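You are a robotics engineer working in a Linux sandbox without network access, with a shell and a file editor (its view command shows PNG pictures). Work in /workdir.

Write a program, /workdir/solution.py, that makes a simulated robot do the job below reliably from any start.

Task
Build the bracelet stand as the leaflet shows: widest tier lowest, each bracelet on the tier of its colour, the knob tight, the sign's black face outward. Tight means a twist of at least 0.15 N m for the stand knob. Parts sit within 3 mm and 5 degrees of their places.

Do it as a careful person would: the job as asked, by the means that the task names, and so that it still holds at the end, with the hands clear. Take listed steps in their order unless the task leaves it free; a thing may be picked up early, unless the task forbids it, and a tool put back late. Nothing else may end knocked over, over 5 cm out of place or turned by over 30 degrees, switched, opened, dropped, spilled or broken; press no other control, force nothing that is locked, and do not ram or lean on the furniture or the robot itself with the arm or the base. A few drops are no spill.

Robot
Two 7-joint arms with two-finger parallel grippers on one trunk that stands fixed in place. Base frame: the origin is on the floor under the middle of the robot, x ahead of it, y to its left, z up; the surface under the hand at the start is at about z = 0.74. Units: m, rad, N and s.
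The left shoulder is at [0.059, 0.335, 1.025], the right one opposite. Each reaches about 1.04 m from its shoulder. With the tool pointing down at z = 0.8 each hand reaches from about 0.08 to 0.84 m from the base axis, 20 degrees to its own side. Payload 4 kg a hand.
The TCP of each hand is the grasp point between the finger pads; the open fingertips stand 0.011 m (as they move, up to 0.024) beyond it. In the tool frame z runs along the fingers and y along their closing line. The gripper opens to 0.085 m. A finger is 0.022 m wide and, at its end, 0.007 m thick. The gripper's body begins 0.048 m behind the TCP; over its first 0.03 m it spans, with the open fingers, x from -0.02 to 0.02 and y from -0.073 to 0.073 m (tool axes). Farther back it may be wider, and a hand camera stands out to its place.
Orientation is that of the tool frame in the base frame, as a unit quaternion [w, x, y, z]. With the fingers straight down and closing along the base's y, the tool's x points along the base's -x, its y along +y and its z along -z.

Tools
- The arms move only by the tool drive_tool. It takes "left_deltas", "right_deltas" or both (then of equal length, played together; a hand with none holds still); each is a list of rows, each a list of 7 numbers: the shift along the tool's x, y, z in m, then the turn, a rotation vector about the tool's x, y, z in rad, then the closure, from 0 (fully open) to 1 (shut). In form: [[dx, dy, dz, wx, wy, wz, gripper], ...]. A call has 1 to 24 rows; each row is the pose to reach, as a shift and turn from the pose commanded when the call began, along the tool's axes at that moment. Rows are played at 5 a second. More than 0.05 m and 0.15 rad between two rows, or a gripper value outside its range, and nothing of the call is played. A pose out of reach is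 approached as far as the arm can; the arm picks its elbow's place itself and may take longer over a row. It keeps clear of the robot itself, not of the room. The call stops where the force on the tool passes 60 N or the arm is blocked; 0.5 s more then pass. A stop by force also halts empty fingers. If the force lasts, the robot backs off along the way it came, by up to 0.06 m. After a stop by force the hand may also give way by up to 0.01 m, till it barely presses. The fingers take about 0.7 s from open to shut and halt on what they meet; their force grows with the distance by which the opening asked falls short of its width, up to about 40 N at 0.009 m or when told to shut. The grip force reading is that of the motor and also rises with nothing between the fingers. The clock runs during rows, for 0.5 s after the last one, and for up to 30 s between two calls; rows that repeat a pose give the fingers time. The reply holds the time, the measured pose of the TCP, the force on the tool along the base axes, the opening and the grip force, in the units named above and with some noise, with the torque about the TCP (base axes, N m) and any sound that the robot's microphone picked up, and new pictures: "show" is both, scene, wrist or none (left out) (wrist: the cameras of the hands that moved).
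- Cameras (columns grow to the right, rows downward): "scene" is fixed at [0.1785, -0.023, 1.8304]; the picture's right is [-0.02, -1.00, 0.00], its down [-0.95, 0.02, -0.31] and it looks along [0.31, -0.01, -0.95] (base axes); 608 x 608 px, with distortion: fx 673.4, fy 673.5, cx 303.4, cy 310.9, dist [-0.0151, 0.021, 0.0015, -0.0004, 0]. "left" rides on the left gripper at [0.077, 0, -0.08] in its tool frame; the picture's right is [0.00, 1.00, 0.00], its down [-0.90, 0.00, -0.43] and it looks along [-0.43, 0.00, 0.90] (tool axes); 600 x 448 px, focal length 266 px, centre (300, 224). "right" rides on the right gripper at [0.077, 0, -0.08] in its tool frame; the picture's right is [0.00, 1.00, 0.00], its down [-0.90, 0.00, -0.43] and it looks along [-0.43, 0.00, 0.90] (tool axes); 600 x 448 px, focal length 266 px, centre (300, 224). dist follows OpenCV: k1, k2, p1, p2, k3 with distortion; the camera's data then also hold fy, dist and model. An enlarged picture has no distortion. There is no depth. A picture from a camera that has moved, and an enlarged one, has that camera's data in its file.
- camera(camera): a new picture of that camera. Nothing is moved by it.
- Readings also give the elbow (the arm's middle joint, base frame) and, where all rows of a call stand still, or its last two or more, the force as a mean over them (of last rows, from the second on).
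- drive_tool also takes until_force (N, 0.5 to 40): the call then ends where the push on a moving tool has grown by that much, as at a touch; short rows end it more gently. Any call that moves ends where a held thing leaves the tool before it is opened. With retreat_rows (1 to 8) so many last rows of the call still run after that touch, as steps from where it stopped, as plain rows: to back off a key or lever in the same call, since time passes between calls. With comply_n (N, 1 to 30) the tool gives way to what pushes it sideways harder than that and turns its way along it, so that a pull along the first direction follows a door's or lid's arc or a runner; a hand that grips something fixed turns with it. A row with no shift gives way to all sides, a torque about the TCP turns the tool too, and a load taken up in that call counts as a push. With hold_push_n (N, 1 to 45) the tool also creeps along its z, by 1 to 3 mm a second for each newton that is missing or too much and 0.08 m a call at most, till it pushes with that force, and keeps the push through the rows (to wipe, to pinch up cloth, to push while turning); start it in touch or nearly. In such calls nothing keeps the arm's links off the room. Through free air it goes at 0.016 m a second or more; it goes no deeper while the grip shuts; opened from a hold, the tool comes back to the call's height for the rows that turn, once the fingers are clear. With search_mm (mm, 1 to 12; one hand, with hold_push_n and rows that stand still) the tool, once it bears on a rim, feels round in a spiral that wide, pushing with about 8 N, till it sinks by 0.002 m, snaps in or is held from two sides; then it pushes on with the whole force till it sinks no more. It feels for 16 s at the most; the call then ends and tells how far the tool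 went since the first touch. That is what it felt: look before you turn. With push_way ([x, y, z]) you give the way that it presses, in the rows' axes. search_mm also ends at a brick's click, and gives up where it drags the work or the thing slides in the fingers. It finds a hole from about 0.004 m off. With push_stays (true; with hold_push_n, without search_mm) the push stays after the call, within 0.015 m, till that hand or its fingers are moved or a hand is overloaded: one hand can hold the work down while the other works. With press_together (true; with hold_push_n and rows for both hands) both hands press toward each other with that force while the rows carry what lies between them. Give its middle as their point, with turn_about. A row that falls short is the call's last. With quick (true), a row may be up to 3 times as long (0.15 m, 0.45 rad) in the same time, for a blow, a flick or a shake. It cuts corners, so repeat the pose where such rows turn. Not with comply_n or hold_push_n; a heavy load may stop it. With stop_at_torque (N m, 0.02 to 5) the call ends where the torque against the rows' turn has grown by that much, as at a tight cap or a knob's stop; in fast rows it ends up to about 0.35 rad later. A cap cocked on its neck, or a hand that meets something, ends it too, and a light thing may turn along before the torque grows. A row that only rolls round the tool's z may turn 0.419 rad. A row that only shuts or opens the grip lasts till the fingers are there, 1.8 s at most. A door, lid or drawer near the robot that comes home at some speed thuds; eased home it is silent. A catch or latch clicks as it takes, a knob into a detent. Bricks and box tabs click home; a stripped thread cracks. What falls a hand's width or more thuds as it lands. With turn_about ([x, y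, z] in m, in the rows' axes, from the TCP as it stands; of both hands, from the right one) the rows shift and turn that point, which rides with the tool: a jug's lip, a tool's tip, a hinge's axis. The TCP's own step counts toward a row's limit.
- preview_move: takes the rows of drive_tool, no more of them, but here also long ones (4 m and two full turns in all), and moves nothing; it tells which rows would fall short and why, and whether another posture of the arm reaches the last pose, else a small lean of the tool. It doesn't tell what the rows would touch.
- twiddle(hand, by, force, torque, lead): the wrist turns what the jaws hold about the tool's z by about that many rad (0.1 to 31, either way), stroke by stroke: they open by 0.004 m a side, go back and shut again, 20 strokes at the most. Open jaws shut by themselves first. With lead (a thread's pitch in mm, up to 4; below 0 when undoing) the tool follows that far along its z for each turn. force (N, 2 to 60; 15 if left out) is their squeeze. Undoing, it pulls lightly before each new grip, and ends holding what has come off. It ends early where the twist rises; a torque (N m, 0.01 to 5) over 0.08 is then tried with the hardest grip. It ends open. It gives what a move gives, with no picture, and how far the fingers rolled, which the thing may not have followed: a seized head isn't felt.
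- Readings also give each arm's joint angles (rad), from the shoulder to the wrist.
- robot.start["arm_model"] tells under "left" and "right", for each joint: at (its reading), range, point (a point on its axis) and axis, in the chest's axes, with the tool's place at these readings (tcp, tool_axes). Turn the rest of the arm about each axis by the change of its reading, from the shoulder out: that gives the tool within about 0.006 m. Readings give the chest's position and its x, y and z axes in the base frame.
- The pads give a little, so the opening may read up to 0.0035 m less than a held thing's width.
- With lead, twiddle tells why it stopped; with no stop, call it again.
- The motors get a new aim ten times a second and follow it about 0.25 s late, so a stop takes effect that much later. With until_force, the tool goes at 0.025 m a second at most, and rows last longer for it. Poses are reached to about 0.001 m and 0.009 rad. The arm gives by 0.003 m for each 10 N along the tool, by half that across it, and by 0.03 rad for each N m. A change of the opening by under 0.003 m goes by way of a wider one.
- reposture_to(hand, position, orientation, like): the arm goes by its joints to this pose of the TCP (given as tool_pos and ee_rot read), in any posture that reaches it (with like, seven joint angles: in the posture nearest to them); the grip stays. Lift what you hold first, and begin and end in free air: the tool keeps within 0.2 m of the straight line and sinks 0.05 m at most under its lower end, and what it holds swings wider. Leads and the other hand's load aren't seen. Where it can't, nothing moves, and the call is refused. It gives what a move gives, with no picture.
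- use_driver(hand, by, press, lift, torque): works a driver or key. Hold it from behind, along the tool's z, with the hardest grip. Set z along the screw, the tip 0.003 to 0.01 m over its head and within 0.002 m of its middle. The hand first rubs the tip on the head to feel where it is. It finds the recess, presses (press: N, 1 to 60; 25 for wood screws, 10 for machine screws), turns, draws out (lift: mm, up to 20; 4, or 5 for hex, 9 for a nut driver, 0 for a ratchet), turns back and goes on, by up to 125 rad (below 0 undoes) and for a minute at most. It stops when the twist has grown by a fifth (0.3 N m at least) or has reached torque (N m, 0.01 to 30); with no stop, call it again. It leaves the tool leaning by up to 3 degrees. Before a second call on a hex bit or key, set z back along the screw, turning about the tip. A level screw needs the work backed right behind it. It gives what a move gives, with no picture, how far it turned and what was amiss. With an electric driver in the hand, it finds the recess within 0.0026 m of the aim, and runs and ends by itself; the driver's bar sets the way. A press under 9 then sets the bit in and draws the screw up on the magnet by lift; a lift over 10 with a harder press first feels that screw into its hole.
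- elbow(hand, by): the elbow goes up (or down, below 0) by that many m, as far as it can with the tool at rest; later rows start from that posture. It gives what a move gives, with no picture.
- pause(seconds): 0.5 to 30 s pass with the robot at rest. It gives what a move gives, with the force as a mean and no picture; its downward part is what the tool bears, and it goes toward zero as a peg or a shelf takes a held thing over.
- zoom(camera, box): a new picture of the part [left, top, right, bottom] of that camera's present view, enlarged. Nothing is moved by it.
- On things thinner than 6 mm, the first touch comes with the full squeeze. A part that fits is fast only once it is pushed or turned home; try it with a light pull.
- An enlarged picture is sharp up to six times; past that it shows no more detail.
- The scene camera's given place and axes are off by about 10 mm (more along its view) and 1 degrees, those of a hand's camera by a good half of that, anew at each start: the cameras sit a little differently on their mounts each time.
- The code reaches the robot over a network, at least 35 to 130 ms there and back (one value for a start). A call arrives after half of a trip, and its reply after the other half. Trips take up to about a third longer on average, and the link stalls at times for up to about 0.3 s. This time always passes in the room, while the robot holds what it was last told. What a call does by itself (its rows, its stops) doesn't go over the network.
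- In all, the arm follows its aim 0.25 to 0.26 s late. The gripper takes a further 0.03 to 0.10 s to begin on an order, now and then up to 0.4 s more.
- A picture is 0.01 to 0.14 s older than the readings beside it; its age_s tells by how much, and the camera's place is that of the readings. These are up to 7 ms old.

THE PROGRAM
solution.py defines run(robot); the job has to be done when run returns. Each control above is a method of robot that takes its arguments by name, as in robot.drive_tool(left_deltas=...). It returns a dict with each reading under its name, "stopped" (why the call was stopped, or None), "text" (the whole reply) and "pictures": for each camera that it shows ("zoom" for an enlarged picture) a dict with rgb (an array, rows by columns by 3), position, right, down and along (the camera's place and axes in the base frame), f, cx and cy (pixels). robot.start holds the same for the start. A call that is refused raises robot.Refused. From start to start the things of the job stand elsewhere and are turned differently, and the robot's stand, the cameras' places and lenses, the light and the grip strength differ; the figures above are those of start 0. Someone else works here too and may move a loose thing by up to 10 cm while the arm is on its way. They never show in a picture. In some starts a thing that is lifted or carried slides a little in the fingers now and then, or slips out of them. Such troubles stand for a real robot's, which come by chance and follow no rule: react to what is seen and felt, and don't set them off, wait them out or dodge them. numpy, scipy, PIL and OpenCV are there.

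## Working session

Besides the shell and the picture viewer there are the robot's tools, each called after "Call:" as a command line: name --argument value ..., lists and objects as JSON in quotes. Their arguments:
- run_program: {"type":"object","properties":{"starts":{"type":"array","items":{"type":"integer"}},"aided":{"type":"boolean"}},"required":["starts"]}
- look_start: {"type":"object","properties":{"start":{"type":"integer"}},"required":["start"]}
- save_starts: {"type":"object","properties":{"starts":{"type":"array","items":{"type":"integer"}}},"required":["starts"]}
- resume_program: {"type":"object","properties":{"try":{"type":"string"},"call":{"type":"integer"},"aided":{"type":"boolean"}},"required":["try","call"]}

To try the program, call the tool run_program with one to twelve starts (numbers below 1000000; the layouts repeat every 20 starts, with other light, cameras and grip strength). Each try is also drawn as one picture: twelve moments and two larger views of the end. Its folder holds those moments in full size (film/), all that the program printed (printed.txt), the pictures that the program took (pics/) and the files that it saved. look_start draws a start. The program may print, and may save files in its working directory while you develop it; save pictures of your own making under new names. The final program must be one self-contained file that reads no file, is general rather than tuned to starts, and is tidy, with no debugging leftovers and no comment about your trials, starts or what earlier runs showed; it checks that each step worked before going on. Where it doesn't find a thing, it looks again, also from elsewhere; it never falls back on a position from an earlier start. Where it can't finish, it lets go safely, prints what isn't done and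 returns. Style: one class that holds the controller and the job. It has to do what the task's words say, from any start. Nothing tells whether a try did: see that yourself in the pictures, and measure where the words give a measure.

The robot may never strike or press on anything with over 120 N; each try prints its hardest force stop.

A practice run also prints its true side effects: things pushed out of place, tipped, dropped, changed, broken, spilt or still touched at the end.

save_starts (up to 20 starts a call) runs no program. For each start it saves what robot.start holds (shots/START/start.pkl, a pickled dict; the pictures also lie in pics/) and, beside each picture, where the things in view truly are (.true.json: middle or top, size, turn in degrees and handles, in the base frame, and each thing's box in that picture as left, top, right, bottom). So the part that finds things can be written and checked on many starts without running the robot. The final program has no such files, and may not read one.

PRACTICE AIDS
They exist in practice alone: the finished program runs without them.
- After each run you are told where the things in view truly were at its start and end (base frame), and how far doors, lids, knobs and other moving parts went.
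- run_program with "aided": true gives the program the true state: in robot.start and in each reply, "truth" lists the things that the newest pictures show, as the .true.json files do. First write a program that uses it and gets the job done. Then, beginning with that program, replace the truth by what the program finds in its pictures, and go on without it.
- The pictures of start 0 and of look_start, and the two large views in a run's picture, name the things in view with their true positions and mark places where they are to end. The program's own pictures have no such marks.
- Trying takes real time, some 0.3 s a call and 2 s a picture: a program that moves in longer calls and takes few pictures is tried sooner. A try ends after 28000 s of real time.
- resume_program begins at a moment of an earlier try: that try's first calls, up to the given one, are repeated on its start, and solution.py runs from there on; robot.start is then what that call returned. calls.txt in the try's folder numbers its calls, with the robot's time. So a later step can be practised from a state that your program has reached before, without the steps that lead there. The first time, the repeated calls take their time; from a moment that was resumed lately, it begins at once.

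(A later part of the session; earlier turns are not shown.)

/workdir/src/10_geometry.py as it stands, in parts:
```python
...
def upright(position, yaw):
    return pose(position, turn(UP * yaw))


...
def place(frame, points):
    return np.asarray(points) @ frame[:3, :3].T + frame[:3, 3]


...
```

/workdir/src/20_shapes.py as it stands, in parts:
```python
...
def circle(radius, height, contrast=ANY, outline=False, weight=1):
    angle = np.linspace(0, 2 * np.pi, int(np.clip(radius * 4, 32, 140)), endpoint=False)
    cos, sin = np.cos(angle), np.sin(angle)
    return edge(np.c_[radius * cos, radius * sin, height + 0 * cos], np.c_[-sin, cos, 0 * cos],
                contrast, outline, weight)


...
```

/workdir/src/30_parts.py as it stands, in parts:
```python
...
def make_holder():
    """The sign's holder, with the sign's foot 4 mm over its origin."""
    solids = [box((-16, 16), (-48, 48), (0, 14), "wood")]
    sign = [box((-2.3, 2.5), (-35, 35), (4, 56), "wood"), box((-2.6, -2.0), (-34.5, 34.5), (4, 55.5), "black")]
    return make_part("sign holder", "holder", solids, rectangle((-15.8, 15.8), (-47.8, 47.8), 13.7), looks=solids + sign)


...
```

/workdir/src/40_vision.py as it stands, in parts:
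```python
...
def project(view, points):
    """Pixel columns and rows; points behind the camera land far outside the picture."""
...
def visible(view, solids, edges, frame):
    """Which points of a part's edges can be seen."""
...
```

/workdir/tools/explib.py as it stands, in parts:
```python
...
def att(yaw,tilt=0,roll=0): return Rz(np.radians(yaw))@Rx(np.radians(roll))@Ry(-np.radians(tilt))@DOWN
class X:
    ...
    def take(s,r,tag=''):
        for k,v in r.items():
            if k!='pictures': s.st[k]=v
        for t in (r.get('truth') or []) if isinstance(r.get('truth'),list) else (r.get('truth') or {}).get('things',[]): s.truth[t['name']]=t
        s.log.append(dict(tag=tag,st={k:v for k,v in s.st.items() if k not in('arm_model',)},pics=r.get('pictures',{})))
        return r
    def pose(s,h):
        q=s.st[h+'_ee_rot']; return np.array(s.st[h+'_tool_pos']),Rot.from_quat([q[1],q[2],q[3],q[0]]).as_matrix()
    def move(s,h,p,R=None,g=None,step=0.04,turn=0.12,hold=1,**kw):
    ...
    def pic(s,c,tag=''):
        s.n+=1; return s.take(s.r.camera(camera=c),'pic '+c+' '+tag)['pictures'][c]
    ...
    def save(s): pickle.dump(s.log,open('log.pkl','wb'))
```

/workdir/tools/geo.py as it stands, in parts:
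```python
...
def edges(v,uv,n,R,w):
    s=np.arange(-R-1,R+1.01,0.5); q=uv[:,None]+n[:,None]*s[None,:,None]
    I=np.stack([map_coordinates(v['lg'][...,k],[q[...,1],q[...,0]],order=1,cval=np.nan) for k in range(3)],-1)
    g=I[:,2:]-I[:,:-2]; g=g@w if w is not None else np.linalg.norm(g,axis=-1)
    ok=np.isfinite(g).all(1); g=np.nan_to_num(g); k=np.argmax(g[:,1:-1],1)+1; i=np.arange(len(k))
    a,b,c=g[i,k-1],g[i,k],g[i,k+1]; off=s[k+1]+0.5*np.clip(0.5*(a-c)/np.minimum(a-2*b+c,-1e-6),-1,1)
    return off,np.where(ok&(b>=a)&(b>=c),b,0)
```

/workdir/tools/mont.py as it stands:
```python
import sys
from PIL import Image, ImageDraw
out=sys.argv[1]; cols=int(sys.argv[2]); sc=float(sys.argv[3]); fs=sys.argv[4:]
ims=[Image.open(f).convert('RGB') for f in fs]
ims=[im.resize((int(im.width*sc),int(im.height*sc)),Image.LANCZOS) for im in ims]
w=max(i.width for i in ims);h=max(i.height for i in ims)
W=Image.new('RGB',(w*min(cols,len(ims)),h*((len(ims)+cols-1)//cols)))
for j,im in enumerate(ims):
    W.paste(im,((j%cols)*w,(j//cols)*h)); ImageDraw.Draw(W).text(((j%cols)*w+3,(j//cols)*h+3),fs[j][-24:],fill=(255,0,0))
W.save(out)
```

View /workdir/start0/pics/000_scene.png

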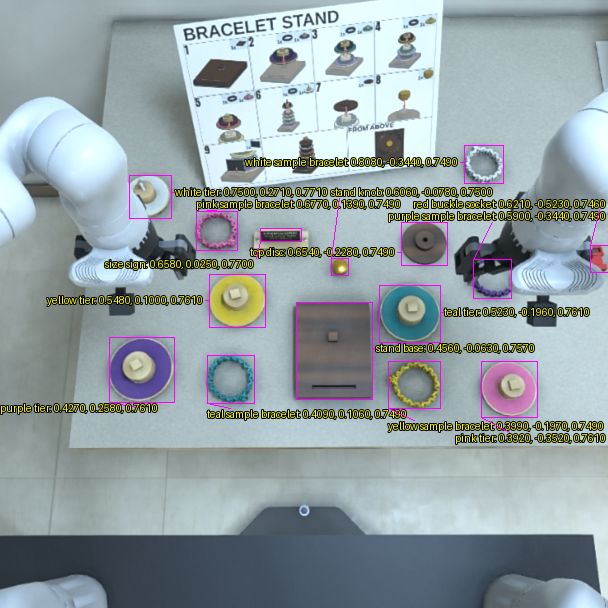

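```bash
cd /workdir; ls runs runs/005_start0 | head -40; python3 -c "
import json
for t in json.load(open('shots/0/pics/000_scene.true.json'))['things']: print(t)
"; python3 -c "
import pickle
s=pickle.load(open('shots/0/start.pkl','rb')); print(s.keys()); print(s['arm_model']); print(s['text'][:1500] if 'text' in s else '')"
```

```text
runs:
002_start1
003_start0
004_start0
005_start0
006_start1

runs/005_start0:
calls.txt
film
film.png
log.pkl
pics
printed.txt
solution.py
{'name': 'stand base', 'centre': [0.456, -0.063, 0.757], 'size': [0.124, 0.162, 0.034], 'yaw': -90.0, 'tilt': 0, 'foot_top_z': [0.74, 0.774], 'box': [296, 302, 372, 399]}
{'name': 'purple tier', 'centre': [0.427, 0.258, 0.761], 'size': [0.107, 0.107, 0.043], 'yaw': -149.0, 'tilt': 0, 'foot_top_z': [0.74, 0.783], 'box': [109, 337, 174, 402]}
{'name': 'purple sample bracelet', 'centre': [0.59, -0.344, 0.749], 'size': [0.093, 0.084, 0.022], 'yaw': 104.0, 'tilt': 0, 'foot_top_z': [0.738, 0.76], 'box': [473, 259, 511, 298]}
{'name': 'teal tier', 'centre': [0.523, -0.196, 0.761], 'size': [0.101, 0.101, 0.043], 'yaw': -87.0, 'tilt': 0, 'foot_top_z': [0.74, 0.783], 'box': [379, 285, 440, 342]}
{'name': 'teal sample bracelet', 'centre': [0.409, 0.106, 0.749], 'size': [0.089, 0.079, 0.022], 'yaw': -145.0, 'tilt': 0, 'foot_top_z': [0.738, 0.76], 'box': [207, 355, 254, 403]}
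{'name': 'yellow tier', 'centre': [0.548, 0.1, 0.761], 'size': [0.095, 0.095, 0.043], 'yaw': -74.0, 'tilt': 0, 'foot_top_z': [0.74, 0.783], 'box': [209, 274, 265, 327]}
{'name': 'yellow sample bracelet', 'centre': [0.399, -0.197, 0.749], 'size': [0.087, 0.081, 0.021], 'yaw': 77.0, 'tilt': 0, 'foot_top_z': [0.738, 0.76], 'box': [388, 361, 440, 408]}
{'name': 'pink tier', 'centre': [0.392, -0.352, 0.761], 'size': [0.089, 0.089, 0.043], 'yaw': -80.0, 'tilt': 0, 'foot_top_z': [0.74, 0.783], 'box': [481, 361, 537, 417]}
{'name': 'pink sample bracelet', 'centre': [0.677, 0.139, 0.749], 'size': [0.083, 0.077, 0.021], 'yaw': -132.0, 'tilt': 0, 'foot_top_z': [0.738, 0.76], 'box': [196, 211, 237, 250]}
{'name': 'white tier', 'centre': [0.75, 0.271, 0.771], 'size': [0.083, 0.083, 0.062], 'yaw': 135.0, 'tilt': 0, 'foot_top_z': [0.74, 0.802], 'box': [129, 175, 171, 218]}
{'name': 'white sample bracelet', 'centre': [0.808, -0.344, 0.749], 'size': [0.079, 0.072, 0.022], 'yaw': 17.0, 'tilt': 0, 'foot_top_z': [0.738, 0.76], 'box': [464, 145, 503, 183]}
{'name': 'top disc', 'centre': [0.654, -0.228, 0.749], 'size': [0.08, 0.078, 0.018], 'yaw': 97.0, 'tilt': 0, 'foot_top_z': [0.74, 0.758], 'box': [401, 222, 447, 265]}
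{'name': 'size sign', 'centre': [0.658, 0.025, 0.77], 'size': [0.07, 0.005, 0.052], 'yaw': -90.0, 'tilt': 0, 'foot_top_z': [0.744, 0.796], 'box': [260, 228, 301, 241]}
{'name': 'stand knob', 'centre': [0.606, -0.078, 0.75], 'size': [0.028, 0.028, 0.021], 'yaw': 65.0, 'tilt': 0, 'foot_top_z': [0.74, 0.761], 'box': [331, 258, 348, 275]}
{'name': 'red buckle socket', 'centre': [0.621, -0.523, 0.746], 'size': [0.013, 0.034, 0.046], 'yaw': -175.0, 'tilt': 90, 'foot_top_z': [0.74, 0.753], 'box': [590, 245, 608, 272]}
dict_keys(['stopped', 'text', 'clock', 'left_tool_pos', 'left_ee_rot', 'left_force', 'left_ft_torque', 'left_grip_width', 'left_gripper_force', 'left_joint angles', 'left_elbow', 'right_tool_pos', 'right_ee_rot', 'right_force', 'right_ft_torque', 'right_grip_width', 'right_gripper_force', 'right_joint angles', 'right_elbow', 'chest position', 'chest axes', 'pictures', 'arm_model'])
{'left': {'at': [-0.23126, 0.55868, -0.85783, 1.47341, 0.42848, 1.30516, 2.47732], 'range': [[-3.05433, 3.05433], [-2.19911, 2.19911], [-3.05433, 3.05433], [0.03491, 2.53073], [-3.05433, 3.05433], [-2.04204, 2.04204], [-3.05433, 3.05433]], 'point': [[0.06, 0.33, -0.1284], [0.0588, 0.3352, 0.0], [0.1658, 0.367, 0.1784], [0.2714, 0.3875, 0.3594], [0.4268, 0.2586, 0.3072], [0.5072, 0.1955, 0.2794], [0.5071, 0.1954, 0.1119]], 'axis': [[0.0, 0.0, -1.0], [-0.2291, 0.9734, 0.0], [0.5159, 0.1214, 0.848], [0.4744, 0.7837, -0.4009], [0.7601, -0.5944, -0.2626], [0.6161, 0.7877, 0.0001], [0.0, 0.0001, -1.0]], 'slides': [False, False, False, False, False, False, False], 'tcp': [0.507, 0.1954, -0.0301], 'tool_axes': [[-1.0, -0.0005, 0.0], [-0.0005, 1.0, 0.0001], [0.0, 0.0001, -1.0]]}, 'right': {'at': [-0.66357, 0.58085, -1.37235, 1.47794, 0.5688, 1.53973, 2.45097], 'range': [[-3.05433, 3.05433], [-2.19911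, 2.19911], [-3.05433, 3.05433], [0.03491, 2.53073], [-3.05433, 3.05433], [-2.04204, 2.04204], [-3.05433, 3.05433]], 'point': [[0.06, -0.33, -0.1284], [0.0567, -0.3342, 0.0], [0.1437, -0.4104, 0.1759], [0.2313, -0.4773, 0.3552], [0.3886, -0.3404, 0.3523], [0.4701, -0.2728, 0.3491], [0.4702, -0.2726, 0.1817]], 'axis': [[0.0, 0.0, 1.0], [0.616, 0.7878, 0.0], [-0.4323, 0.338, -0.836], [-0.5243, 0.6601, 0.538], [-0.7706, -0.6366, 0.0302], [-0.6369, 0.7709, -0.0004], [-0.001, -0.0003, 1.0]], 'slides': [False, False, False, False, False, False, False], 'tcp': [0.4703, -0.2726, 0.0396], 'tool_axes': [[-1.0, 0.0, -0.001], [0.0, 1.0, 0.0003], [0.001, 0.0003, -1.0]]}}
clock: 0.0
left_tool_pos: [0.5069, 0.1956, 0.9947]
left_ee_rot: [0.0, 0.0, 1.0, 0.0]
left_force: [1.1, 0.8, -0.9]
left_ft_torque: [-0.04, 0.0, 0.02]
left_grip_width: 0.0849
left_gripper_force: 0.1
left_joint angles: [-0.23, 0.559, -0.857, 1.473, 0.429, 1.306, 2.477]
left_elbow: [0.2708, 0.3907, 1.3814]
right_tool_pos: [0.4704, -0.2724, 1.0644]
right_ee_rot: [0.001, 0.0, 1.0, 0.0]
right_force: [0.0, 0.0, 0.6]
right_ft_torque: [-0.03, -0.03, 0.01]
right_grip_width: 0.0854
right_gripper_force: 0.1
right_joint angles: [-0.663, 0.581, -1.372, 1.478, 0.569, 1.539, 2.45]
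right_elbow: [0.2298, -0.4771, 1.3805]
chest position: [-0.0001, 0.0001, 1.0247]
chest axes: [[1.0, 0.0004, 0.0], [-0.0004, 1.0, 0.0], [0.0, 0.0, 1.0]]
```

```bash
cd /workdir; cat tools/explib.py > solution.py; cat >> solution.py <<'EOF'

def tip(o): return np.sqrt(0.0572 ** 2 - (o / 2 - 0.005) ** 2) - 0.0322
def settle(x,h,p,R):
    for i in range(5):
        p0,R0=x.pose(h); d=R0.T@(np.array(p)-p0); w=Rot.from_matrix(R0.T@R).as_rotvec()
        if np.linalg.norm(d)<0.0005 and np.linalg.norm(w)<0.005: break
        x.take(x.r.drive_tool(**{h+'_deltas':[[*map(float,d),*map(float,w),x.g[h]]]*2}))
    print('  settled',i,np.round((x.pose(h)[0]-p)*1e3,1))
def T(x,*names):
    x.pic('scene')
    for n in names: print('   truth',n,{k:v for k,v in x.truth[n].items() if k in('centre','yaw','tilt','foot_top_z')})
def grip(x,h,g):
    x.g[h]=g; r=x.take(x.r.drive_tool(**{h+'_deltas':[[0,0,0,0,0,0,g]]})); print('grip',g,r[h+'_grip_width'],r[h+'_gripper_force'],r[h+'_force'],r['clock'],r['stopped'])
def down(x,h,d,**kw):
    n=int(np.ceil(abs(d)/0.004)); n=min(n,24)
    r=x.take(x.r.drive_tool(**{h+'_deltas':[[0,0,d*(i+1)/n,0,0,0,x.g[h]] for i in range(n)]},**kw)); print('down',d,kw,r[h+'_tool_pos'],r[h+'_force'],r[h+'_ft_torque'],r['clock'],r['stopped']); return r
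def run(robot):
    x=X(robot)
    try:
        x.move('right',[0.33,-0.58,1.08],att(-90))
        for g in (0.2,0.4,0.6,0.8,1,0): grip(x,'left',g)
        h='left'; T(x,'purple tier','stand base')
        t=x.truth['purple tier']; yaw=t['yaw']%90; P=np.array([*t['centre'][:2],0.74+0.0122+tip(0.0486)])
        x.move(h,P+[0,0,0.06],att(yaw)); T(x,'purple tier')
        t=x.truth['purple tier']; yaw=t['yaw']%90; P=np.array([*t['centre'][:2],0.74+0.0122+tip(0.0486)])
        x.move(h,P+[0,0,0.06],att(yaw)); x.move(h,P,att(yaw)); settle(x,h,P,att(yaw))
        grip(x,h,1); T(x,'purple tier')
        x.move(h,P+[0,0,0.1]); T(x,'purple tier'); x.pic('left','held')
        B=np.array([0.475,-0.063,P[2]+0.024])
        x.move(h,B+[0,0,0.06],att(90)); T(x,'purple tier','stand base'); x.pic('left','over')
        for off,dy in (((0,0),0),((0.0015,0),0),((0.003,0),0),((0,0.002),0),((0,0),4),((0,0),8),((0,0),0)):
            print('--- off',off,dy)
            Q=B+[*off,0.014]
            x.move(h,Q,att(90+dy)); settle(x,h,Q,att(90+dy))
            r=down(x,h,0.02,until_force=6); print('   dz',round((r[h+'_tool_pos'][2]-B[2])*1e3,1))
            T(x,'purple tier','stand base')
            if off!=(0,0) or dy or x.n<14: down(x,h,-0.015)
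        print(r['text'])
        r=x.take(robot.drive_tool(left_deltas=[[0,0,0,0,0,0,1]]*4,hold_push_n=12)); print(r['text'])
        grip(x,h,0.2); down(x,h,-0.06); T(x,'purple tier','stand base'); x.pic('left','placed')
    finally: x.save()
EOF
```

```text
(no output)
```

Call:
run_program --starts '[0]' --aided true

```text
start 0: the program ran to its end; ended at 93 s after 92 calls; force stops 0; side effects: none; picture: runs/007_start0/film.png
truly, at the start (base frame, m): stand base middle [0.456, -0.063, 0.757], turned -90.0 degrees; purple tier middle [0.427, 0.258, 0.761], turned -149.0 degrees; purple sample bracelet middle [0.59, -0.344, 0.749], turned 104.0 degrees; teal tier middle [0.523, -0.196, 0.761], turned -87.0 degrees; teal sample bracelet middle [0.409, 0.106, 0.749], turned -145.0 degrees; yellow tier middle [0.548, 0.1, 0.761], turned -74.0 degrees; yellow sample bracelet middle [0.399, -0.197, 0.749], turned 77.0 degrees; pink tier middle [0.392, -0.352, 0.761], turned -80.0 degrees; pink sample bracelet middle [0.677, 0.139, 0.749], turned -132.0 degrees; white tier middle [0.75, 0.271, 0.771], turned 135.0 degrees; white sample bracelet middle [0.808, -0.344, 0.749], turned 17.0 degrees; top disc middle [0.654, -0.228, 0.749], turned 97.0 degrees; size sign middle [0.658, 0.025, 0.77], turned -90.0 degrees; stand knob middle [0.606, -0.078, 0.75], turned 65.0 degrees; red buckle socket middle [0.621, -0.523, 0.746], turned -175.0 degrees
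truly, at the end (base frame, m): stand base middle [0.456, -0.062, 0.757], turned -90.0 degrees; purple tier middle [0.475, -0.062, 0.785], turned -91.0 degrees; purple sample bracelet middle [0.59, -0.344, 0.749], turned 104.0 degrees; teal tier middle [0.523, -0.196, 0.761], turned -87.0 degrees; teal sample bracelet middle [0.409, 0.106, 0.749], turned -145.0 degrees; yellow tier middle [0.548, 0.1, 0.761], turned -74.0 degrees; yellow sample bracelet middle [0.399, -0.197, 0.749], turned 77.0 degrees; pink tier middle [0.392, -0.352, 0.761], turned -80.0 degrees; pink sample bracelet middle [0.677, 0.139, 0.749], turned -132.0 degrees; white tier middle [0.75, 0.271, 0.771], turned 135.0 degrees; white sample bracelet middle [0.808, -0.344, 0.749], turned 17.0 degrees; top disc middle [0.654, -0.228, 0.749], turned 97.0 degrees; size sign middle [0.658, 0.025, 0.77], turned -90.0 degrees; stand knob middle [0.606, -0.078, 0.75], turned 65.0 degrees; bracelet stand leaflet middle [0.879, -0.035, 0.873], turned -82.0 degrees; red buckle socket middle [0.621, -0.523, 0.746], turned -175.0 degrees
 pose now lies on the row's line, as far along as the tool got
   dz 0.5
   truth purple tier {'centre': [0.475, -0.062, 0.786], 'yaw': -91.0, 'tilt': 0, 'foot_top_z': [0.764, 0.807]}
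   truth stand base {'centre': [0.456, -0.062, 0.757], 'yaw': -90.0, 'tilt': 0, 'foot_top_z': [0.74, 0.774]}
clock: 85.9
left_tool_pos: [0.4747, -0.0624, 0.7983]
left_ee_rot: [0.002, -0.707, 0.707, 0.002]
left_force: [-0.3, 2.9, -1.1]
left_ft_torque: [0.02, -0.01, 0.01]
left_grip_width: 0.0475
left_gripper_force: 39.4
left_joint angles: [0.593, 0.897, -0.312, 1.34, 0.304, 0.955, 0.599]
left_elbow: [0.3349, 0.1504, 1.2881]
right_tool_pos: [0.3286, -0.5795, 1.0782]
right_ee_rot: [-0.001, 0.707, 0.708, 0.001]
right_force: [0.5, -1.0, 0.5]
right_ft_torque: [0.02, 0.0, 0.03]
right_grip_width: 0.0854
right_gripper_force: 0.1
right_joint angles: [-1.642, 0.325, -1.197, 1.581, 0.304, 1.445, 1.995]
right_elbow: [0.0448, -0.4571, 1.4247]
left joints allow a turn about the tool's z of: [2.967, -4.538]
chest position: [-0.0001, 0.0001, 1.0247]
chest axes: [[1.0, 0.0, 0.0], [0.0, 1.0, -0.0001], [0.0, 0.0001, 1.0]]
stopped in row 5 (left hand): the force on the tool changed by as much as was asked; the commanded pose now lies on the row's line, as far along as the tool got
clock: 87.4
left_tool_pos: [0.475, -0.0623, 0.798]
left_ee_rot: [0.001, -0.707, 0.707, 0.001]
left_force: [-2.7, 6.7, 12.3]
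left_mean force: [-3.05, 6.19, 10.2]
left_ft_torque: [0.09, 0.13, 0.0]
left_grip_width: 0.0475
left_gripper_force: 39.6
left_joint angles: [0.592, 0.897, -0.314, 1.34, 0.304, 0.953, 0.599]
left_elbow: [0.3349, 0.1504, 1.2881]
right_tool_pos: [0.3283, -0.5794, 1.0783]
right_ee_rot: [-0.001, 0.707, 0.707, 0.001]
right_force: [0.2, 0.1, 0.5]
right_mean force: [-0.11, -0.14, 0.01]
right_ft_torque: [-0.02, 0.02, 0.01]
right_grip_width: 0.0854
right_gripper_force: 0.1
right_joint angles: [-1.642, 0.325, -1.197, 1.581, 0.304, 1.445, 1.995]
right_elbow: [0.042, -0.4575, 1.4273]
left joints allow a turn about the tool's z of: [2.967, -4.538]
chest position: [-0.0003, 0.0003, 1.0247]
chest axes: [[1.0, 0.0, 0.0003], [0.0, 1.0, -0.0002], [-0.0003, 0.0002, 1.0]]
grip 0.2 0.0683 0.0 [0.4, -0.1, -0.3] 88.9 None
down -0.06 {} [0.4748, -0.0639, 0.8511] [-0.8, -0.1, 0.3] [0.0, -0.01, 0.02] 92.5 None
   truth purple tier {'centre': [0.475, -0.062, 0.785], 'yaw': -91.0, 'tilt': 0, 'foot_top_z': [0.764, 0.807]}
   truth stand base {'centre': [0.456, -0.062, 0.757], 'yaw': -90.0, 'tilt': 0, 'foot_top_z': [0.74, 0.774]}
```

```bash
cd /workdir; head -120 runs/007_start0/printed.txt | cut -c1-260
```

```text
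move right [ 0.33 -0.58  1.08] err mm [-1.6  0.1 -1.9] deg [ 0.16  0.   -0.  ] F [-0.3, -0.7, 0.5] w 0.0854 q [-1.642, 0.326, -1.197, 1.581, 0.302, 1.445, 1.995] t 3.6 None
grip 0.2 0.0686 0.2 [-0.4, 0.0, -0.6] 4.6 None
grip 0.4 0.051 0.2 [-0.3, 0.2, -0.2] 5.6 None
grip 0.6 0.0346 0.0 [1.0, 0.5, -0.6] 6.5 None
grip 0.8 0.017 0.0 [0.4, 0.2, -0.2] 7.5 None
grip 1 0.0001 29.2 [0.1, 0.0, 0.5] 8.6 None
grip 0 0.0855 0.1 [0.0, -0.1, 0.7] 10.0 None
   truth purple tier {'centre': [0.427, 0.258, 0.761], 'yaw': -149.0, 'tilt': 0, 'foot_top_z': [0.74, 0.783]}
   truth stand base {'centre': [0.456, -0.063, 0.757], 'yaw': -90.0, 'tilt': 0, 'foot_top_z': [0.74, 0.774]}
move left [0.427  0.258  0.8338] err mm [-1.8 -2.4 -0.9] deg [ 0.03 -0.11  0.1 ] F [1.0, 0.5, 0.9] w 0.0855 q [-0.241, 0.56, -0.609, 2.04, 0.501, 0.688, 1.906] t 11.9 None
   truth purple tier {'centre': [0.427, 0.258, 0.761], 'yaw': -149.0, 'tilt': 0, 'foot_top_z': [0.74, 0.783]}
move left [0.427  0.258  0.8338] err mm [ 1.2  0.2 -0.2] deg [ 0.03 -0.11 -0.04] F [-0.2, 0.0, -0.9] w 0.0855 q [-0.248, 0.562, -0.611, 2.032, 0.501, 0.695, 1.918] t 12.9 None
move left [0.427  0.258  0.7738] err mm [-2.   0.6  4.1] deg [ 0.08  0.14 -0.04] F [-0.1, -0.4, 1.2] w 0.0855 q [-0.164, 0.672, -0.496, 2.084, 0.618, 0.536, 1.813] t 14.1 None
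  settled 4 [-0.1  0.  -0.1]
grip 1 0.0475 39.5 [0.6, 0.1, -0.7] 20.8 None
   truth purple tier {'centre': [0.427, 0.258, 0.761], 'yaw': -149.0, 'tilt': 0, 'foot_top_z': [0.74, 0.783]}
move left [0.427  0.258  0.8738] err mm [ 0.5  0.8 -1. ] deg [0. 0. 0.] F [0.8, 0.4, -0.5] w 0.0475 q [-0.316, 0.496, -0.691, 1.984, 0.429, 0.813, 1.977] t 22.2 None
   truth purple tier {'centre': [0.428, 0.259, 0.86], 'yaw': -149.0, 'tilt': 0, 'foot_top_z': [0.839, 0.882]}
move left [ 0.475  -0.063   0.8578] err mm [-4.2 -0.9  0.4] deg [-0.   -0.16 -0.08] F [-0.1, -0.1, -0.4] w 0.0475 q [0.588, 0.812, -0.335, 1.302, 0.278, 1.072, 0.613] t 24.9 None
   truth purple tier {'centre': [0.471, -0.063, 0.845], 'yaw': -91.0, 'tilt': 0, 'foot_top_z': [0.824, 0.867]}
   truth stand base {'centre': [0.456, -0.063, 0.757], 'yaw': -90.0, 'tilt': 0, 'foot_top_z': [0.74, 0.774]}
--- off (0, 0) 0
move left [ 0.475  -0.063   0.8118] err mm [3.7 3.6 0.7] deg [ 0.08 -0.08 -0.16] F [0.0, 0.6, -0.7] w 0.0475 q [0.581, 0.878, -0.319, 1.33, 0.297, 0.983, 0.614] t 26.3 None
  settled 4 [ 0.3 -0.6 -0.3]
down 0.02 {'until_force': 6} [0.4752, -0.0642, 0.7983] [-0.2, 2.7, 2.0] [-0.02, 0.02, -0.01] 32.7 stopped in row 5 (left hand): the force on the tool changed by as much as was asked; the commanded pose now lies on the row's line, as far along as the tool got
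   dz 0.5
   truth purple tier {'centre': [0.475, -0.064, 0.786], 'yaw': -91.0, 'tilt': 0, 'foot_top_z': [0.764, 0.807]}
   truth stand base {'centre': [0.456, -0.063, 0.757], 'yaw': -90.0, 'tilt': 0, 'foot_top_z': [0.74, 0.774]}
down -0.015 {} [0.4765, -0.0642, 0.813] [0.7, 0.2, -1.0] [0.0, 0.0, 0.01] 34.2 None
--- off (0.0015, 0) 0
move left [ 0.4765 -0.063   0.8118] err mm [ 0.1 -1.1 -0.3] deg [-0.08  0.08  0.  ] F [-0.3, -0.2, 0.0] w 0.0475 q [0.586, 0.881, -0.321, 1.325, 0.295, 0.983, 0.607] t 35.2 None
  settled 4 [-0.4  0.1 -0.6]
down 0.02 {'until_force': 6} [0.4756, -0.0636, 0.798] [-2.7, -1.5, 1.5] [-0.03, 0.0, 0.06] 41.8 stopped in row 5 (left hand): the force on the tool changed by as much as was asked; the commanded pose now lies on the row's line, as far along as the tool got
   dz 0.2
   truth purple tier {'centre': [0.475, -0.063, 0.786], 'yaw': -91.0, 'tilt': 0, 'foot_top_z': [0.764, 0.807]}
   truth stand base {'centre': [0.456, -0.063, 0.757], 'yaw': -90.0, 'tilt': 0, 'foot_top_z': [0.74, 0.774]}
down -0.015 {} [0.477, -0.0633, 0.8118] [0.9, -0.6, -0.6] [-0.02, 0.01, 0.0] 43.2 None
--- off (0.003, 0) 0
move left [ 0.478  -0.063   0.8118] err mm [-0.3  0.   0.9] deg [-0.08  0.08  0.  ] F [-0.8, -0.2, -1.4] w 0.0475 q [0.583, 0.88, -0.321, 1.323, 0.295, 0.984, 0.611] t 44.2 None
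  settled 4 [ 0.  -0.3 -0.1]
down 0.02 {'until_force': 6} [0.4785, -0.063, 0.808] [-0.9, 0.5, 0.3] [0.0, 0.0, -0.01] 50.3 stopped in row 3 (left hand): the force on the tool changed by as much as was asked; the commanded pose now lies on the row's line, as far along as the tool got
   dz 10.2
   truth purple tier {'centre': [0.478, -0.063, 0.795], 'yaw': -91.0, 'tilt': 0, 'foot_top_z': [0.774, 0.817]}
   truth stand base {'centre': [0.456, -0.063, 0.757], 'yaw': -90.0, 'tilt': 0, 'foot_top_z': [0.74, 0.774]}
down -0.015 {} [0.4782, -0.0644, 0.823] [-0.5, 0.8, 0.2] [0.01, -0.05, -0.02] 51.7 None
--- off (0, 0.002) 0
move left [ 0.475  -0.061   0.8118] err mm [ 0.   1.4 -0. ] deg [-0.08  0.08  0.  ] F [1.1, 0.9, -1.5] w 0.0475 q [0.581, 0.873, -0.321, 1.342, 0.295, 0.972, 0.609] t 52.7 None
  settled 4 [0.1 0.6 0.2]
down 0.02 {'until_force': 6} [0.4752, -0.0635, 0.7981] [0.1, -2.7, -0.4] [-0.09, -0.04, 0.02] 59.4 stopped in row 5 (left hand): the force on the tool changed by as much as was asked; the commanded pose now lies on the row's line, as far along as the tool got
   dz 0.3
   truth purple tier {'centre': [0.475, -0.063, 0.786], 'yaw': -91.0, 'tilt': 0, 'foot_top_z': [0.764, 0.807]}
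   truth stand base {'centre': [0.456, -0.063, 0.757], 'yaw': -90.0, 'tilt': 0, 'foot_top_z': [0.74, 0.774]}
down -0.015 {} [0.4764, -0.0608, 0.8138] [-0.1, -0.7, -0.5] [0.0, -0.04, 0.0] 60.9 None
--- off (0, 0) 4
move left [ 0.475  -0.063   0.8118] err mm [-0.8 -0.2 -0.7] deg [-0.08  0.08 -0.11] F [-0.3, -0.5, -0.1] w 0.0475 q [0.595, 0.876, -0.305, 1.333, 0.279, 0.976, 0.548] t 61.9 None
  settled 4 [-0.1  0.7 -0.4]
down 0.02 {'until_force': 6} [0.4745, -0.0621, 0.8056] [-1.0, 0.1, -0.7] [0.03, 0.05, 0.01] 68.1 stopped in row 4 (left hand): the force on the tool changed by as much as was asked; the commanded pose now lies on the row's line, as far along as the tool got
   dz 7.8
   truth purple tier {'centre': [0.475, -0.062, 0.793], 'yaw': -87.0, 'tilt': 0, 'foot_top_z': [0.771, 0.815]}
   truth stand base {'centre': [0.456, -0.062, 0.757], 'yaw': -90.0, 'tilt': 0, 'foot_top_z': [0.74, 0.774]}
down -0.015 {} [0.4741, -0.062, 0.821] [-0.7, -0.2, -0.6] [-0.03, 0.01, 0.01] 69.6 None
--- off (0, 0) 8
move left [ 0.475  -0.063   0.8118] err mm [-0.6  0.5  0.7] deg [-0.09  0.08  0.11] F [0.1, 0.0, -1.5] w 0.0475 q [0.604, 0.869, -0.286, 1.339, 0.262, 0.97, 0.487] t 70.5 None
  settled 4 [ 0.4 -0.2 -0.6]
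down 0.02 {'until_force': 6} [0.4749, -0.0621, 0.8063] [-1.0, 0.2, -0.2] [0.0, 0.04, 0.01] 76.8 stopped in row 4 (left hand): the force on the tool changed by as much as was asked; the commanded pose now lies on the row's line, as far along as the tool got
   dz 8.5
   truth purple tier {'centre': [0.475, -0.062, 0.794], 'yaw': -83.0, 'tilt': 0, 'foot_top_z': [0.772, 0.815]}
   truth stand base {'centre': [0.456, -0.062, 0.757], 'yaw': -90.0, 'tilt': 0, 'foot_top_z': [0.74, 0.774]}
down -0.015 {} [0.4765, -0.0625, 0.8204] [0.3, -0.1, -1.1] [0.0, -0.02, 0.01] 78.2 None
--- off (0, 0) 0
move left [ 0.475  -0.063   0.8118] err mm [-1.  -0.3 -0.1] deg [-0.08  0.08  0.4 ] F [0.5, -0.3, -1.8] w 0.0475 q [0.588, 0.878, -0.319, 1.333, 0.293, 0.977, 0.599] t 79.4 None
  settled 4 [-0.4 -0.4  0.6]
down 0.02 {'until_force': 6} [0.4747, -0.0624, 0.7983] [-0.3, 2.9, -1.1] [0.02, -0.01, 0.01] 85.9 stopped in row 5 (left hand): the force on the tool changed by as much as was asked; the commanded pose now lies on the row's line, as far along as the tool got
   dz 0.5
   truth purple tier {'centre': [0.475, -0.062, 0.786], 'yaw': -91.0, 'tilt': 0, 'foot_top_z': [0.764, 0.807]}
   truth stand base {'centre': [0.456, -0.062, 0.757], 'yaw': -90.0, 'tilt': 0, 'foot_top_z': [0.74, 0.774]}
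clock: 85.9
left_tool_pos: [0.4747, -0.0624, 0.7983]
left_ee_rot: [0.002, -0.707, 0.707, 0.002]
left_force: [-0.3, 2.9, -1.1]
left_ft_torque: [0.02, -0.01, 0.01]
left_grip_width: 0.0475
left_gripper_force: 39.4
left_joint angles: [0.593, 0.897, -0.312, 1.34, 0.304, 0.955, 0.599]
left_elbow: [0.3349, 0.1504, 1.2881]
right_tool_pos: [0.3286, -0.5795, 1.0782]
right_ee_rot: [-0.001, 0.707, 0.708, 0.001]
right_force: [0.5, -1.0, 0.5]
right_ft_torque: [0.02, 0.0, 0.03]
right_grip_width: 0.0854
right_gripper_force: 0.1
right_joint angles: [-1.642, 0.325, -1.197, 1.581, 0.304, 1.445, 1.995]
right_elbow: [0.0448, -0.4571, 1.4247]
left joints allow a turn about the tool's z of: [2.967, -4.538]
chest position: [-0.0001, 0.0001, 1.0247]
chest axes: [[1.0, 0.0, 0.0], [0.0, 1.0, -0.0001], [0.0, 0.0001, 1.0]]
stopped in row 5 (left hand): the force on the tool changed by as much as was asked; the commanded pose now lies on the row's line, as far along as the tool got
clock: 87.4
left_tool_pos: [0.475, -0.0623, 0.798]
left_ee_rot: [0.001, -0.707, 0.707, 0.001]
left_force: [-2.7, 6.7, 12.3]
left_mean force: [-3.05, 6.19, 10.2]
left_ft_torque: [0.09, 0.13, 0.0]
left_grip_width: 0.0475
left_gripper_force: 39.6
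left_joint angles: [0.592, 0.897, -0.314, 1.34, 0.304, 0.953, 0.599]
left_elbow: [0.3349, 0.1504, 1.2881]
right_tool_pos: [0.3283, -0.5794, 1.0783]
right_ee_rot: [-0.001, 0.707, 0.707, 0.001]
right_force: [0.2, 0.1, 0.5]
right_mean force: [-0.11, -0.14, 0.01]
right_ft_torque: [-0.02, 0.02, 0.01]
right_grip_width: 0.0854
right_gripper_force: 0.1
right_joint angles: [-1.642, 0.325, -1.197, 1.581, 0.304, 1.445, 1.995]
right_elbow: [0.042, -0.4575, 1.4273]
left joints allow a turn about the tool's z of: [2.967, -4.538]
chest position: [-0.0003, 0.0003, 1.0247]
chest axes: [[1.0, 0.0, 0.0003], [0.0, 1.0, -0.0002], [-0.0003, 0.0002, 1.0]]
grip 0.2 0.0683 0.0 [0.4, -0.1, -0.3] 88.9 None
```

```bash
cd /workdir; ls runs/007_start0/pics | grep left | grep png; python3 tools/mont.py /tmp/m.png 2 1 $(ls runs/007_start0/pics/*left.png | tail -3)
```

```text
000_left.png
024_left.png
027_left.png
102_left.png
```

View /tmp/m.png

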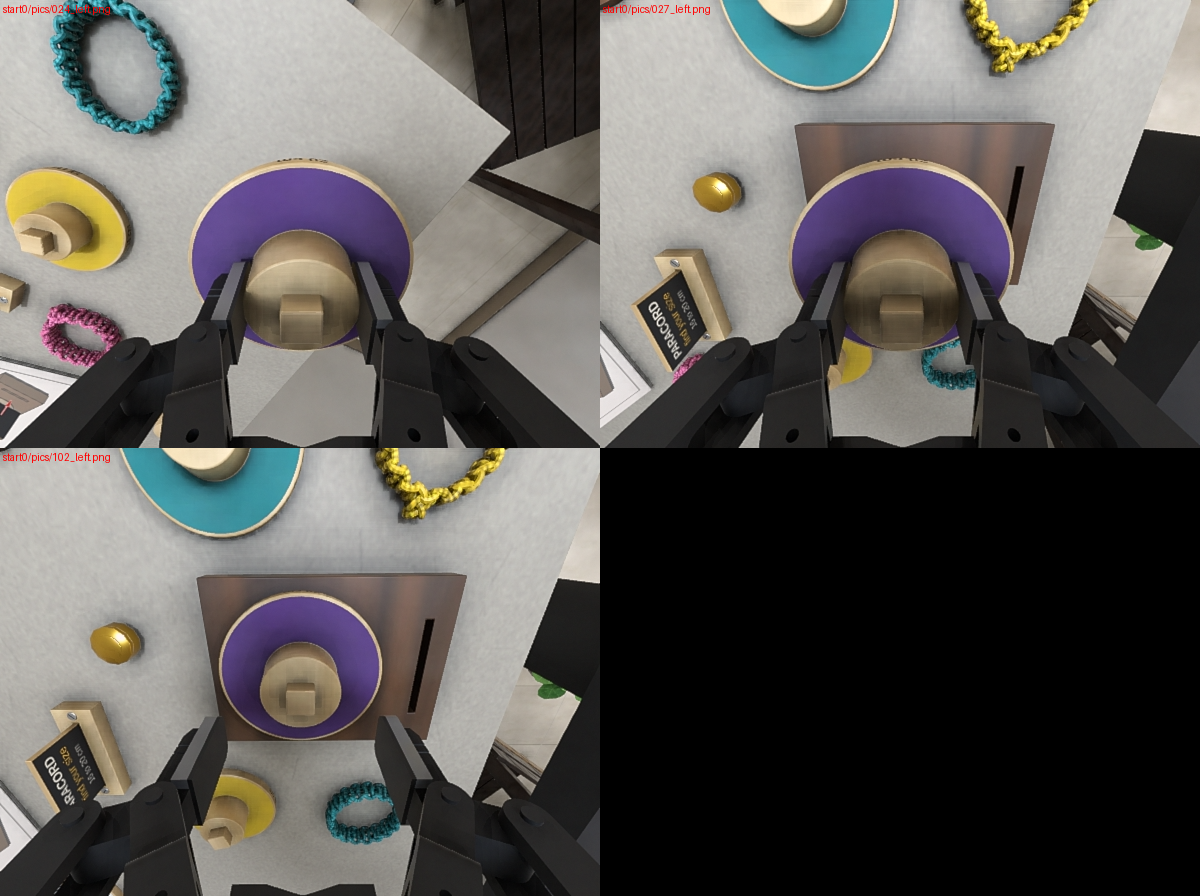

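```bash
cd /workdir
cat > tools/dev.py <<'EOF'
import pickle,json,time,glob
exec(''.join(open(f).read() for f in sorted(glob.glob('/workdir/src/[1-7]*.py'))))
TN=lambda p:{'base':'stand base','knob':'stand knob','sign':'size sign','sign holder':'size sign','leaflet':'bracelet stand leaflet'}.get(p.name,p.name.replace(' bracelet',' sample bracelet'))
def truepose(p,t):
    y=np.radians(t['yaw']); c=np.array([*t['centre'][:2],t['foot_top_z'][0]])
    if p.kind in('base','sign','holder','leaflet'): y+=np.pi/2
    T=upright(c,y)
    if p.kind=='base': T=T@pose((0.019,0,0))
    if p.kind=='bracelet': T=T@pose((-0.0043,0,0.002))
    if p.kind=='holder': T=T@pose((0,0,-0.004))
    return T
def overlay(view,items,scale=1,white=200):
    im=np.clip(view.rgb*(white if view.rgb.max()<10 else 1),0,255).astype(np.uint8)
    im=cv2.resize(im,None,fx=scale,fy=scale,interpolation=cv2.INTER_CUBIC)
    for part,frame,col in items:
        v=visible(view,part.solids,part.edges,frame)
        for p in project(view,place(frame,part.edges.points[v])):
            cv2.circle(im,tuple(int(x) for x in np.round((p+0.5)*scale-0.5)),0 if scale<2 else 1,col,-1)
    return im
def save(name,im): cv2.imwrite(name,im[...,::-1])
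def sheet(name,ims,cols):
    h=max(i.shape[0] for i in ims); w=max(i.shape[1] for i in ims); rows=-(-len(ims)//cols)
    S=np.zeros((rows*h,cols*w,3),np.uint8)
    for k,i in enumerate(ims): S[k//cols*h:k//cols*h+i.shape[0],k%cols*w:k%cols*w+i.shape[1]]=i
    save(name,S)
def label(im,s): cv2.putText(im,s,(3,14),0,0.5,(255,0,0),1); return im
EOF
cat > /tmp/t4.py <<'EOF'
exec(open('/workdir/tools/dev.py').read())
L=pickle.load(open('runs/005_start0/log.pkl','rb'))
for i,e in enumerate(L):
    if e['pics']: print(i,e['tag'],end=' | ')
EOF
python3 /tmp/t4.py; python3 - <<'EOF'
import pickle
for i in range(20):
    s=pickle.load(open(f'/workdir/shots/{i}/start.pkl','rb')); print(i,s['chest position'],s['left_tool_pos'],s['left_ee_rot'],s['right_tool_pos'],s['left_joint angles'],s['right_joint angles'])
EOF
```

```text
0 start | 28 pic left poke | 29 zoom left poke | 32 pic left purple | 33 zoom left purple | 36 pic left purple | 37 zoom left purple | 40 pic left purple | 41 zoom left purple | 45 pic left teal br | 46 zoom left teal br | 49 pic left teal br | 50 zoom left teal br | 54 pic left white | 55 zoom left white | 58 pic left white | 59 zoom left white | 62 pic left white | 63 zoom left white | 67 pic left sign | 68 zoom left sign | 71 pic left sign | 72 zoom left sign | 75 pic left sign | 76 zoom left sign | 80 pic left base | 81 zoom left base | 84 pic left base | 85 zoom left base | 90 pic right base | 91 zoom right base | 94 pic right base | 95 zoom right base | 98 pic right base | 99 zoom right base | 103 pic right knob | 104 zoom right knob | 107 pic right knob | 108 zoom right knob | 111 pic right knob | 112 zoom right knob | 116 pic right disc | 117 zoom right disc | 120 pic right disc | 121 zoom right disc | 124 pic right disc | 125 zoom right disc | 129 pic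 right teal | 130 zoom right teal | 133 pic right teal | 134 zoom right teal | 138 pic right pink | 139 zoom right pink | 142 pic right pink | 143 zoom right pink | 147 pic right white br | 148 zoom right white br | 152 pic right purple br | 153 zoom right purple br | 156 pic right purple br | 157 zoom right purple br | 162 pic right hand | 164 pic right hand | 166 pic right hand | 168 pic right hand | 0 [-0.0001, 0.0001, 1.0247] [0.5069, 0.1956, 0.9947] [0.0, 0.0, 1.0, 0.0] [0.4704, -0.2724, 1.0644] [-0.23, 0.559, -0.857, 1.473, 0.429, 1.306, 2.477] [-0.663, 0.581, -1.372, 1.478, 0.569, 1.539, 2.45]
1 [-0.0, 0.0, 1.0248] [0.477, 0.2603, 1.0845] [0.0, -0.001, 1.0, 0.001] [0.4971, -0.2191, 0.9986] [-0.485, 0.422, -1.004, 1.398, 0.354, 1.511, 2.642] [-0.38, 0.581, -1.035, 1.518, 0.508, 1.332, 2.438]
2 [0.0, 0.0, 1.0247] [0.4675, 0.2773, 1.0708] [0.0, 0.0, 1.0, 0.0] [0.5341, -0.1001, 0.9841] [2.379, -0.78, 1.4, 1.525, 0.777, 1.723, 2.241] [0.166, 0.62, -0.517, 1.274, 0.302, 1.321, 2.466]
3 [0.0001, -0.0002, 1.0247] [0.4537, 0.075, 1.0256] [0.0, 0.0, 1.0, 0.0] [0.4591, -0.2911, 1.0662] [0.267, 0.447, -0.476, 1.405, 0.204, 1.34, 2.391] [-0.754, 0.588, -1.45, 1.513, 0.585, 1.552, 2.457]
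4 [0.0, 0.0, 1.0249] [0.535, 0.0949, 1.001] [0.0, 0.0, 1.0, 0.0] [0.4958, -0.3839, 1.0326] [0.185, 0.616, -0.51, 1.223, 0.291, 1.374, 2.47] [0.492, 0.412, 0.918, 1.529, -0.332, 1.365, -2.688]
5 [-0.0001, -0.0, 1.0248] [0.5265, 0.1343, 1.0009] [0.0, 0.0, 1.0, 0.0] [0.4938, -0.2279, 0.9866] [0.089, 0.562, -0.531, 1.321, 0.281, 1.333, 2.524] [-0.41, 0.585, -1.042, 1.564, 0.52, 1.295, 2.436]
6 [0.0, 0.0001, 1.0248] [0.4385, 0.3218, 1.0829] [0.001, -0.001, 1.0, 0.0] [0.4519, -0.0847, 1.0374] [2.182, -0.724, 1.335, 1.59, 0.71, 1.71, 2.337] [0.243, 0.422, -0.483, 1.4, 0.195, 1.365, 2.412]
7 [-0.0001, 0.0001, 1.0248] [0.5226, 0.1492, 1.0247] [0.0, -0.001, 1.0, 0.0] [0.5406, -0.318, 0.9867] [-0.042, 0.569, -0.731, 1.297, 0.372, 1.412, 2.473] [-0.574, 0.691, -1.089, 1.438, 0.613, 1.377, 2.608]
8 [0.0, -0.0, 1.0246] [0.4485, 0.1015, 1.0863] [0.0, 0.0, 1.0, 0.0] [0.4735, -0.2667, 1.008] [0.264, 0.363, -0.403, 1.312, 0.141, 1.494, 2.487] [-0.501, 0.459, -0.965, 1.606, 0.389, 1.283, 2.613]
9 [0.0001, -0.0, 1.0249] [0.4514, 0.0868, 1.0716] [0.0, 0.0, 1.0, 0.0] [0.4957, -0.3838, 0.9931] [0.305, 0.391, -0.382, 1.318, 0.143, 1.461, 2.464] [0.478, 0.447, 0.895, 1.616, -0.361, 1.255, -2.66]
10 [-0.0, 0.0001, 1.0248] [0.484, 0.247, 0.9955] [0.0, 0.0, 1.0, 0.0] [0.5161, -0.1696, 1.0389] [-0.19, 0.394, -0.543, 1.597, 0.213, 1.211, 2.747] [-0.082, 0.522, -0.714, 1.314, 0.337, 1.426, 2.529]
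11 [-0.0001, 0.0, 1.0248] [0.4478, 0.1047, 1.0603] [0.0, 0.0, 1.0, 0.0] [0.4316, -0.3307, 1.0778] [0.237, 0.37, -0.424, 1.391, 0.152, 1.414, 2.48] [2.126, -0.7, 1.344, 1.623, 0.684, 1.674, 2.377]
12 [0.0002, 0.0001, 1.025] [0.5275, 0.131, 0.9881] [0.0, 0.0, 1.0, 0.0] [0.4294, -0.3335, 1.0741] [0.033, 0.602, -0.648, 1.337, 0.361, 1.319, 2.456] [2.103, -0.679, 1.363, 1.641, 0.665, 1.646, 2.403]
13 [-0.0002, 0.0001, 1.0247] [0.4823, 0.2508, 1.0798] [0.0, 0.0, 1.0, 0.0] [0.4919, -0.2317, 1.067] [-0.073, 0.307, -0.361, 1.403, 0.108, 1.45, 2.855] [-0.461, 0.56, -1.187, 1.381, 0.515, 1.534, 2.457]
14 [-0.0001, -0.0001, 1.0246] [0.454, 0.0717, 1.0452] [0.0, 0.0, 1.0, 0.0] [0.5048, -0.3306, 0.9924] [0.387, 0.417, -0.297, 1.353, 0.12, 1.391, 2.459] [-0.653, 0.588, -1.065, 1.552, 0.525, 1.316, 2.665]
15 [-0.0002, -0.0001, 1.0248] [0.5096, 0.1889, 1.0374] [0.0, 0.0, 1.0, 0.0] [0.5264, -0.3286, 0.9942] [-0.187, 0.522, -0.824, 1.36, 0.379, 1.419, 2.517] [-0.586, 0.611, -1.002, 1.475, 0.518, 1.34, 2.69]
16 [-0.0, 0.0001, 1.0249] [0.4436, 0.3138, 1.092] [0.001, 0.0, 1.0, 0.0] [0.4386, -0.1379, 1.0803] [0.864, 0.243, 1.068, 1.546, -0.213, 1.477, -2.93] [-0.021, 0.349, -0.707, 1.41, 0.225, 1.464, 2.461]
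17 [-0.0001, 0.0003, 1.0248] [0.5175, 0.1659, 0.984] [0.0, 0.0, 1.0, 0.0] [0.5412, -0.3169, 0.9971] [0.037, 0.522, -0.496, 1.433, 0.251, 1.25, 2.587] [-0.574, 0.688, -1.107, 1.414, 0.613, 1.408, 2.609]
18 [-0.0001, -0.0001, 1.0247] [0.4999, 0.2129, 1.0311] [0.0, -0.001, 1.0, -0.001] [0.4256, -0.1746, 1.0648] [-0.117, 0.424, -0.571, 1.438, 0.23, 1.344, 2.677] [-0.197, 0.304, -0.805, 1.538, 0.22, 1.393, 2.519]
19 [-0.0002, -0.0, 1.025] [0.4626, 0.2853, 1.0151] [0.001, -0.001, 1.0, 0.0] [0.4385, -0.1381, 1.0462] [-0.703, 0.576, -1.306, 1.627, 0.565, 1.379, 2.468] [0.002, 0.356, -0.66, 1.503, 0.22, 1.356, 2.464]
```

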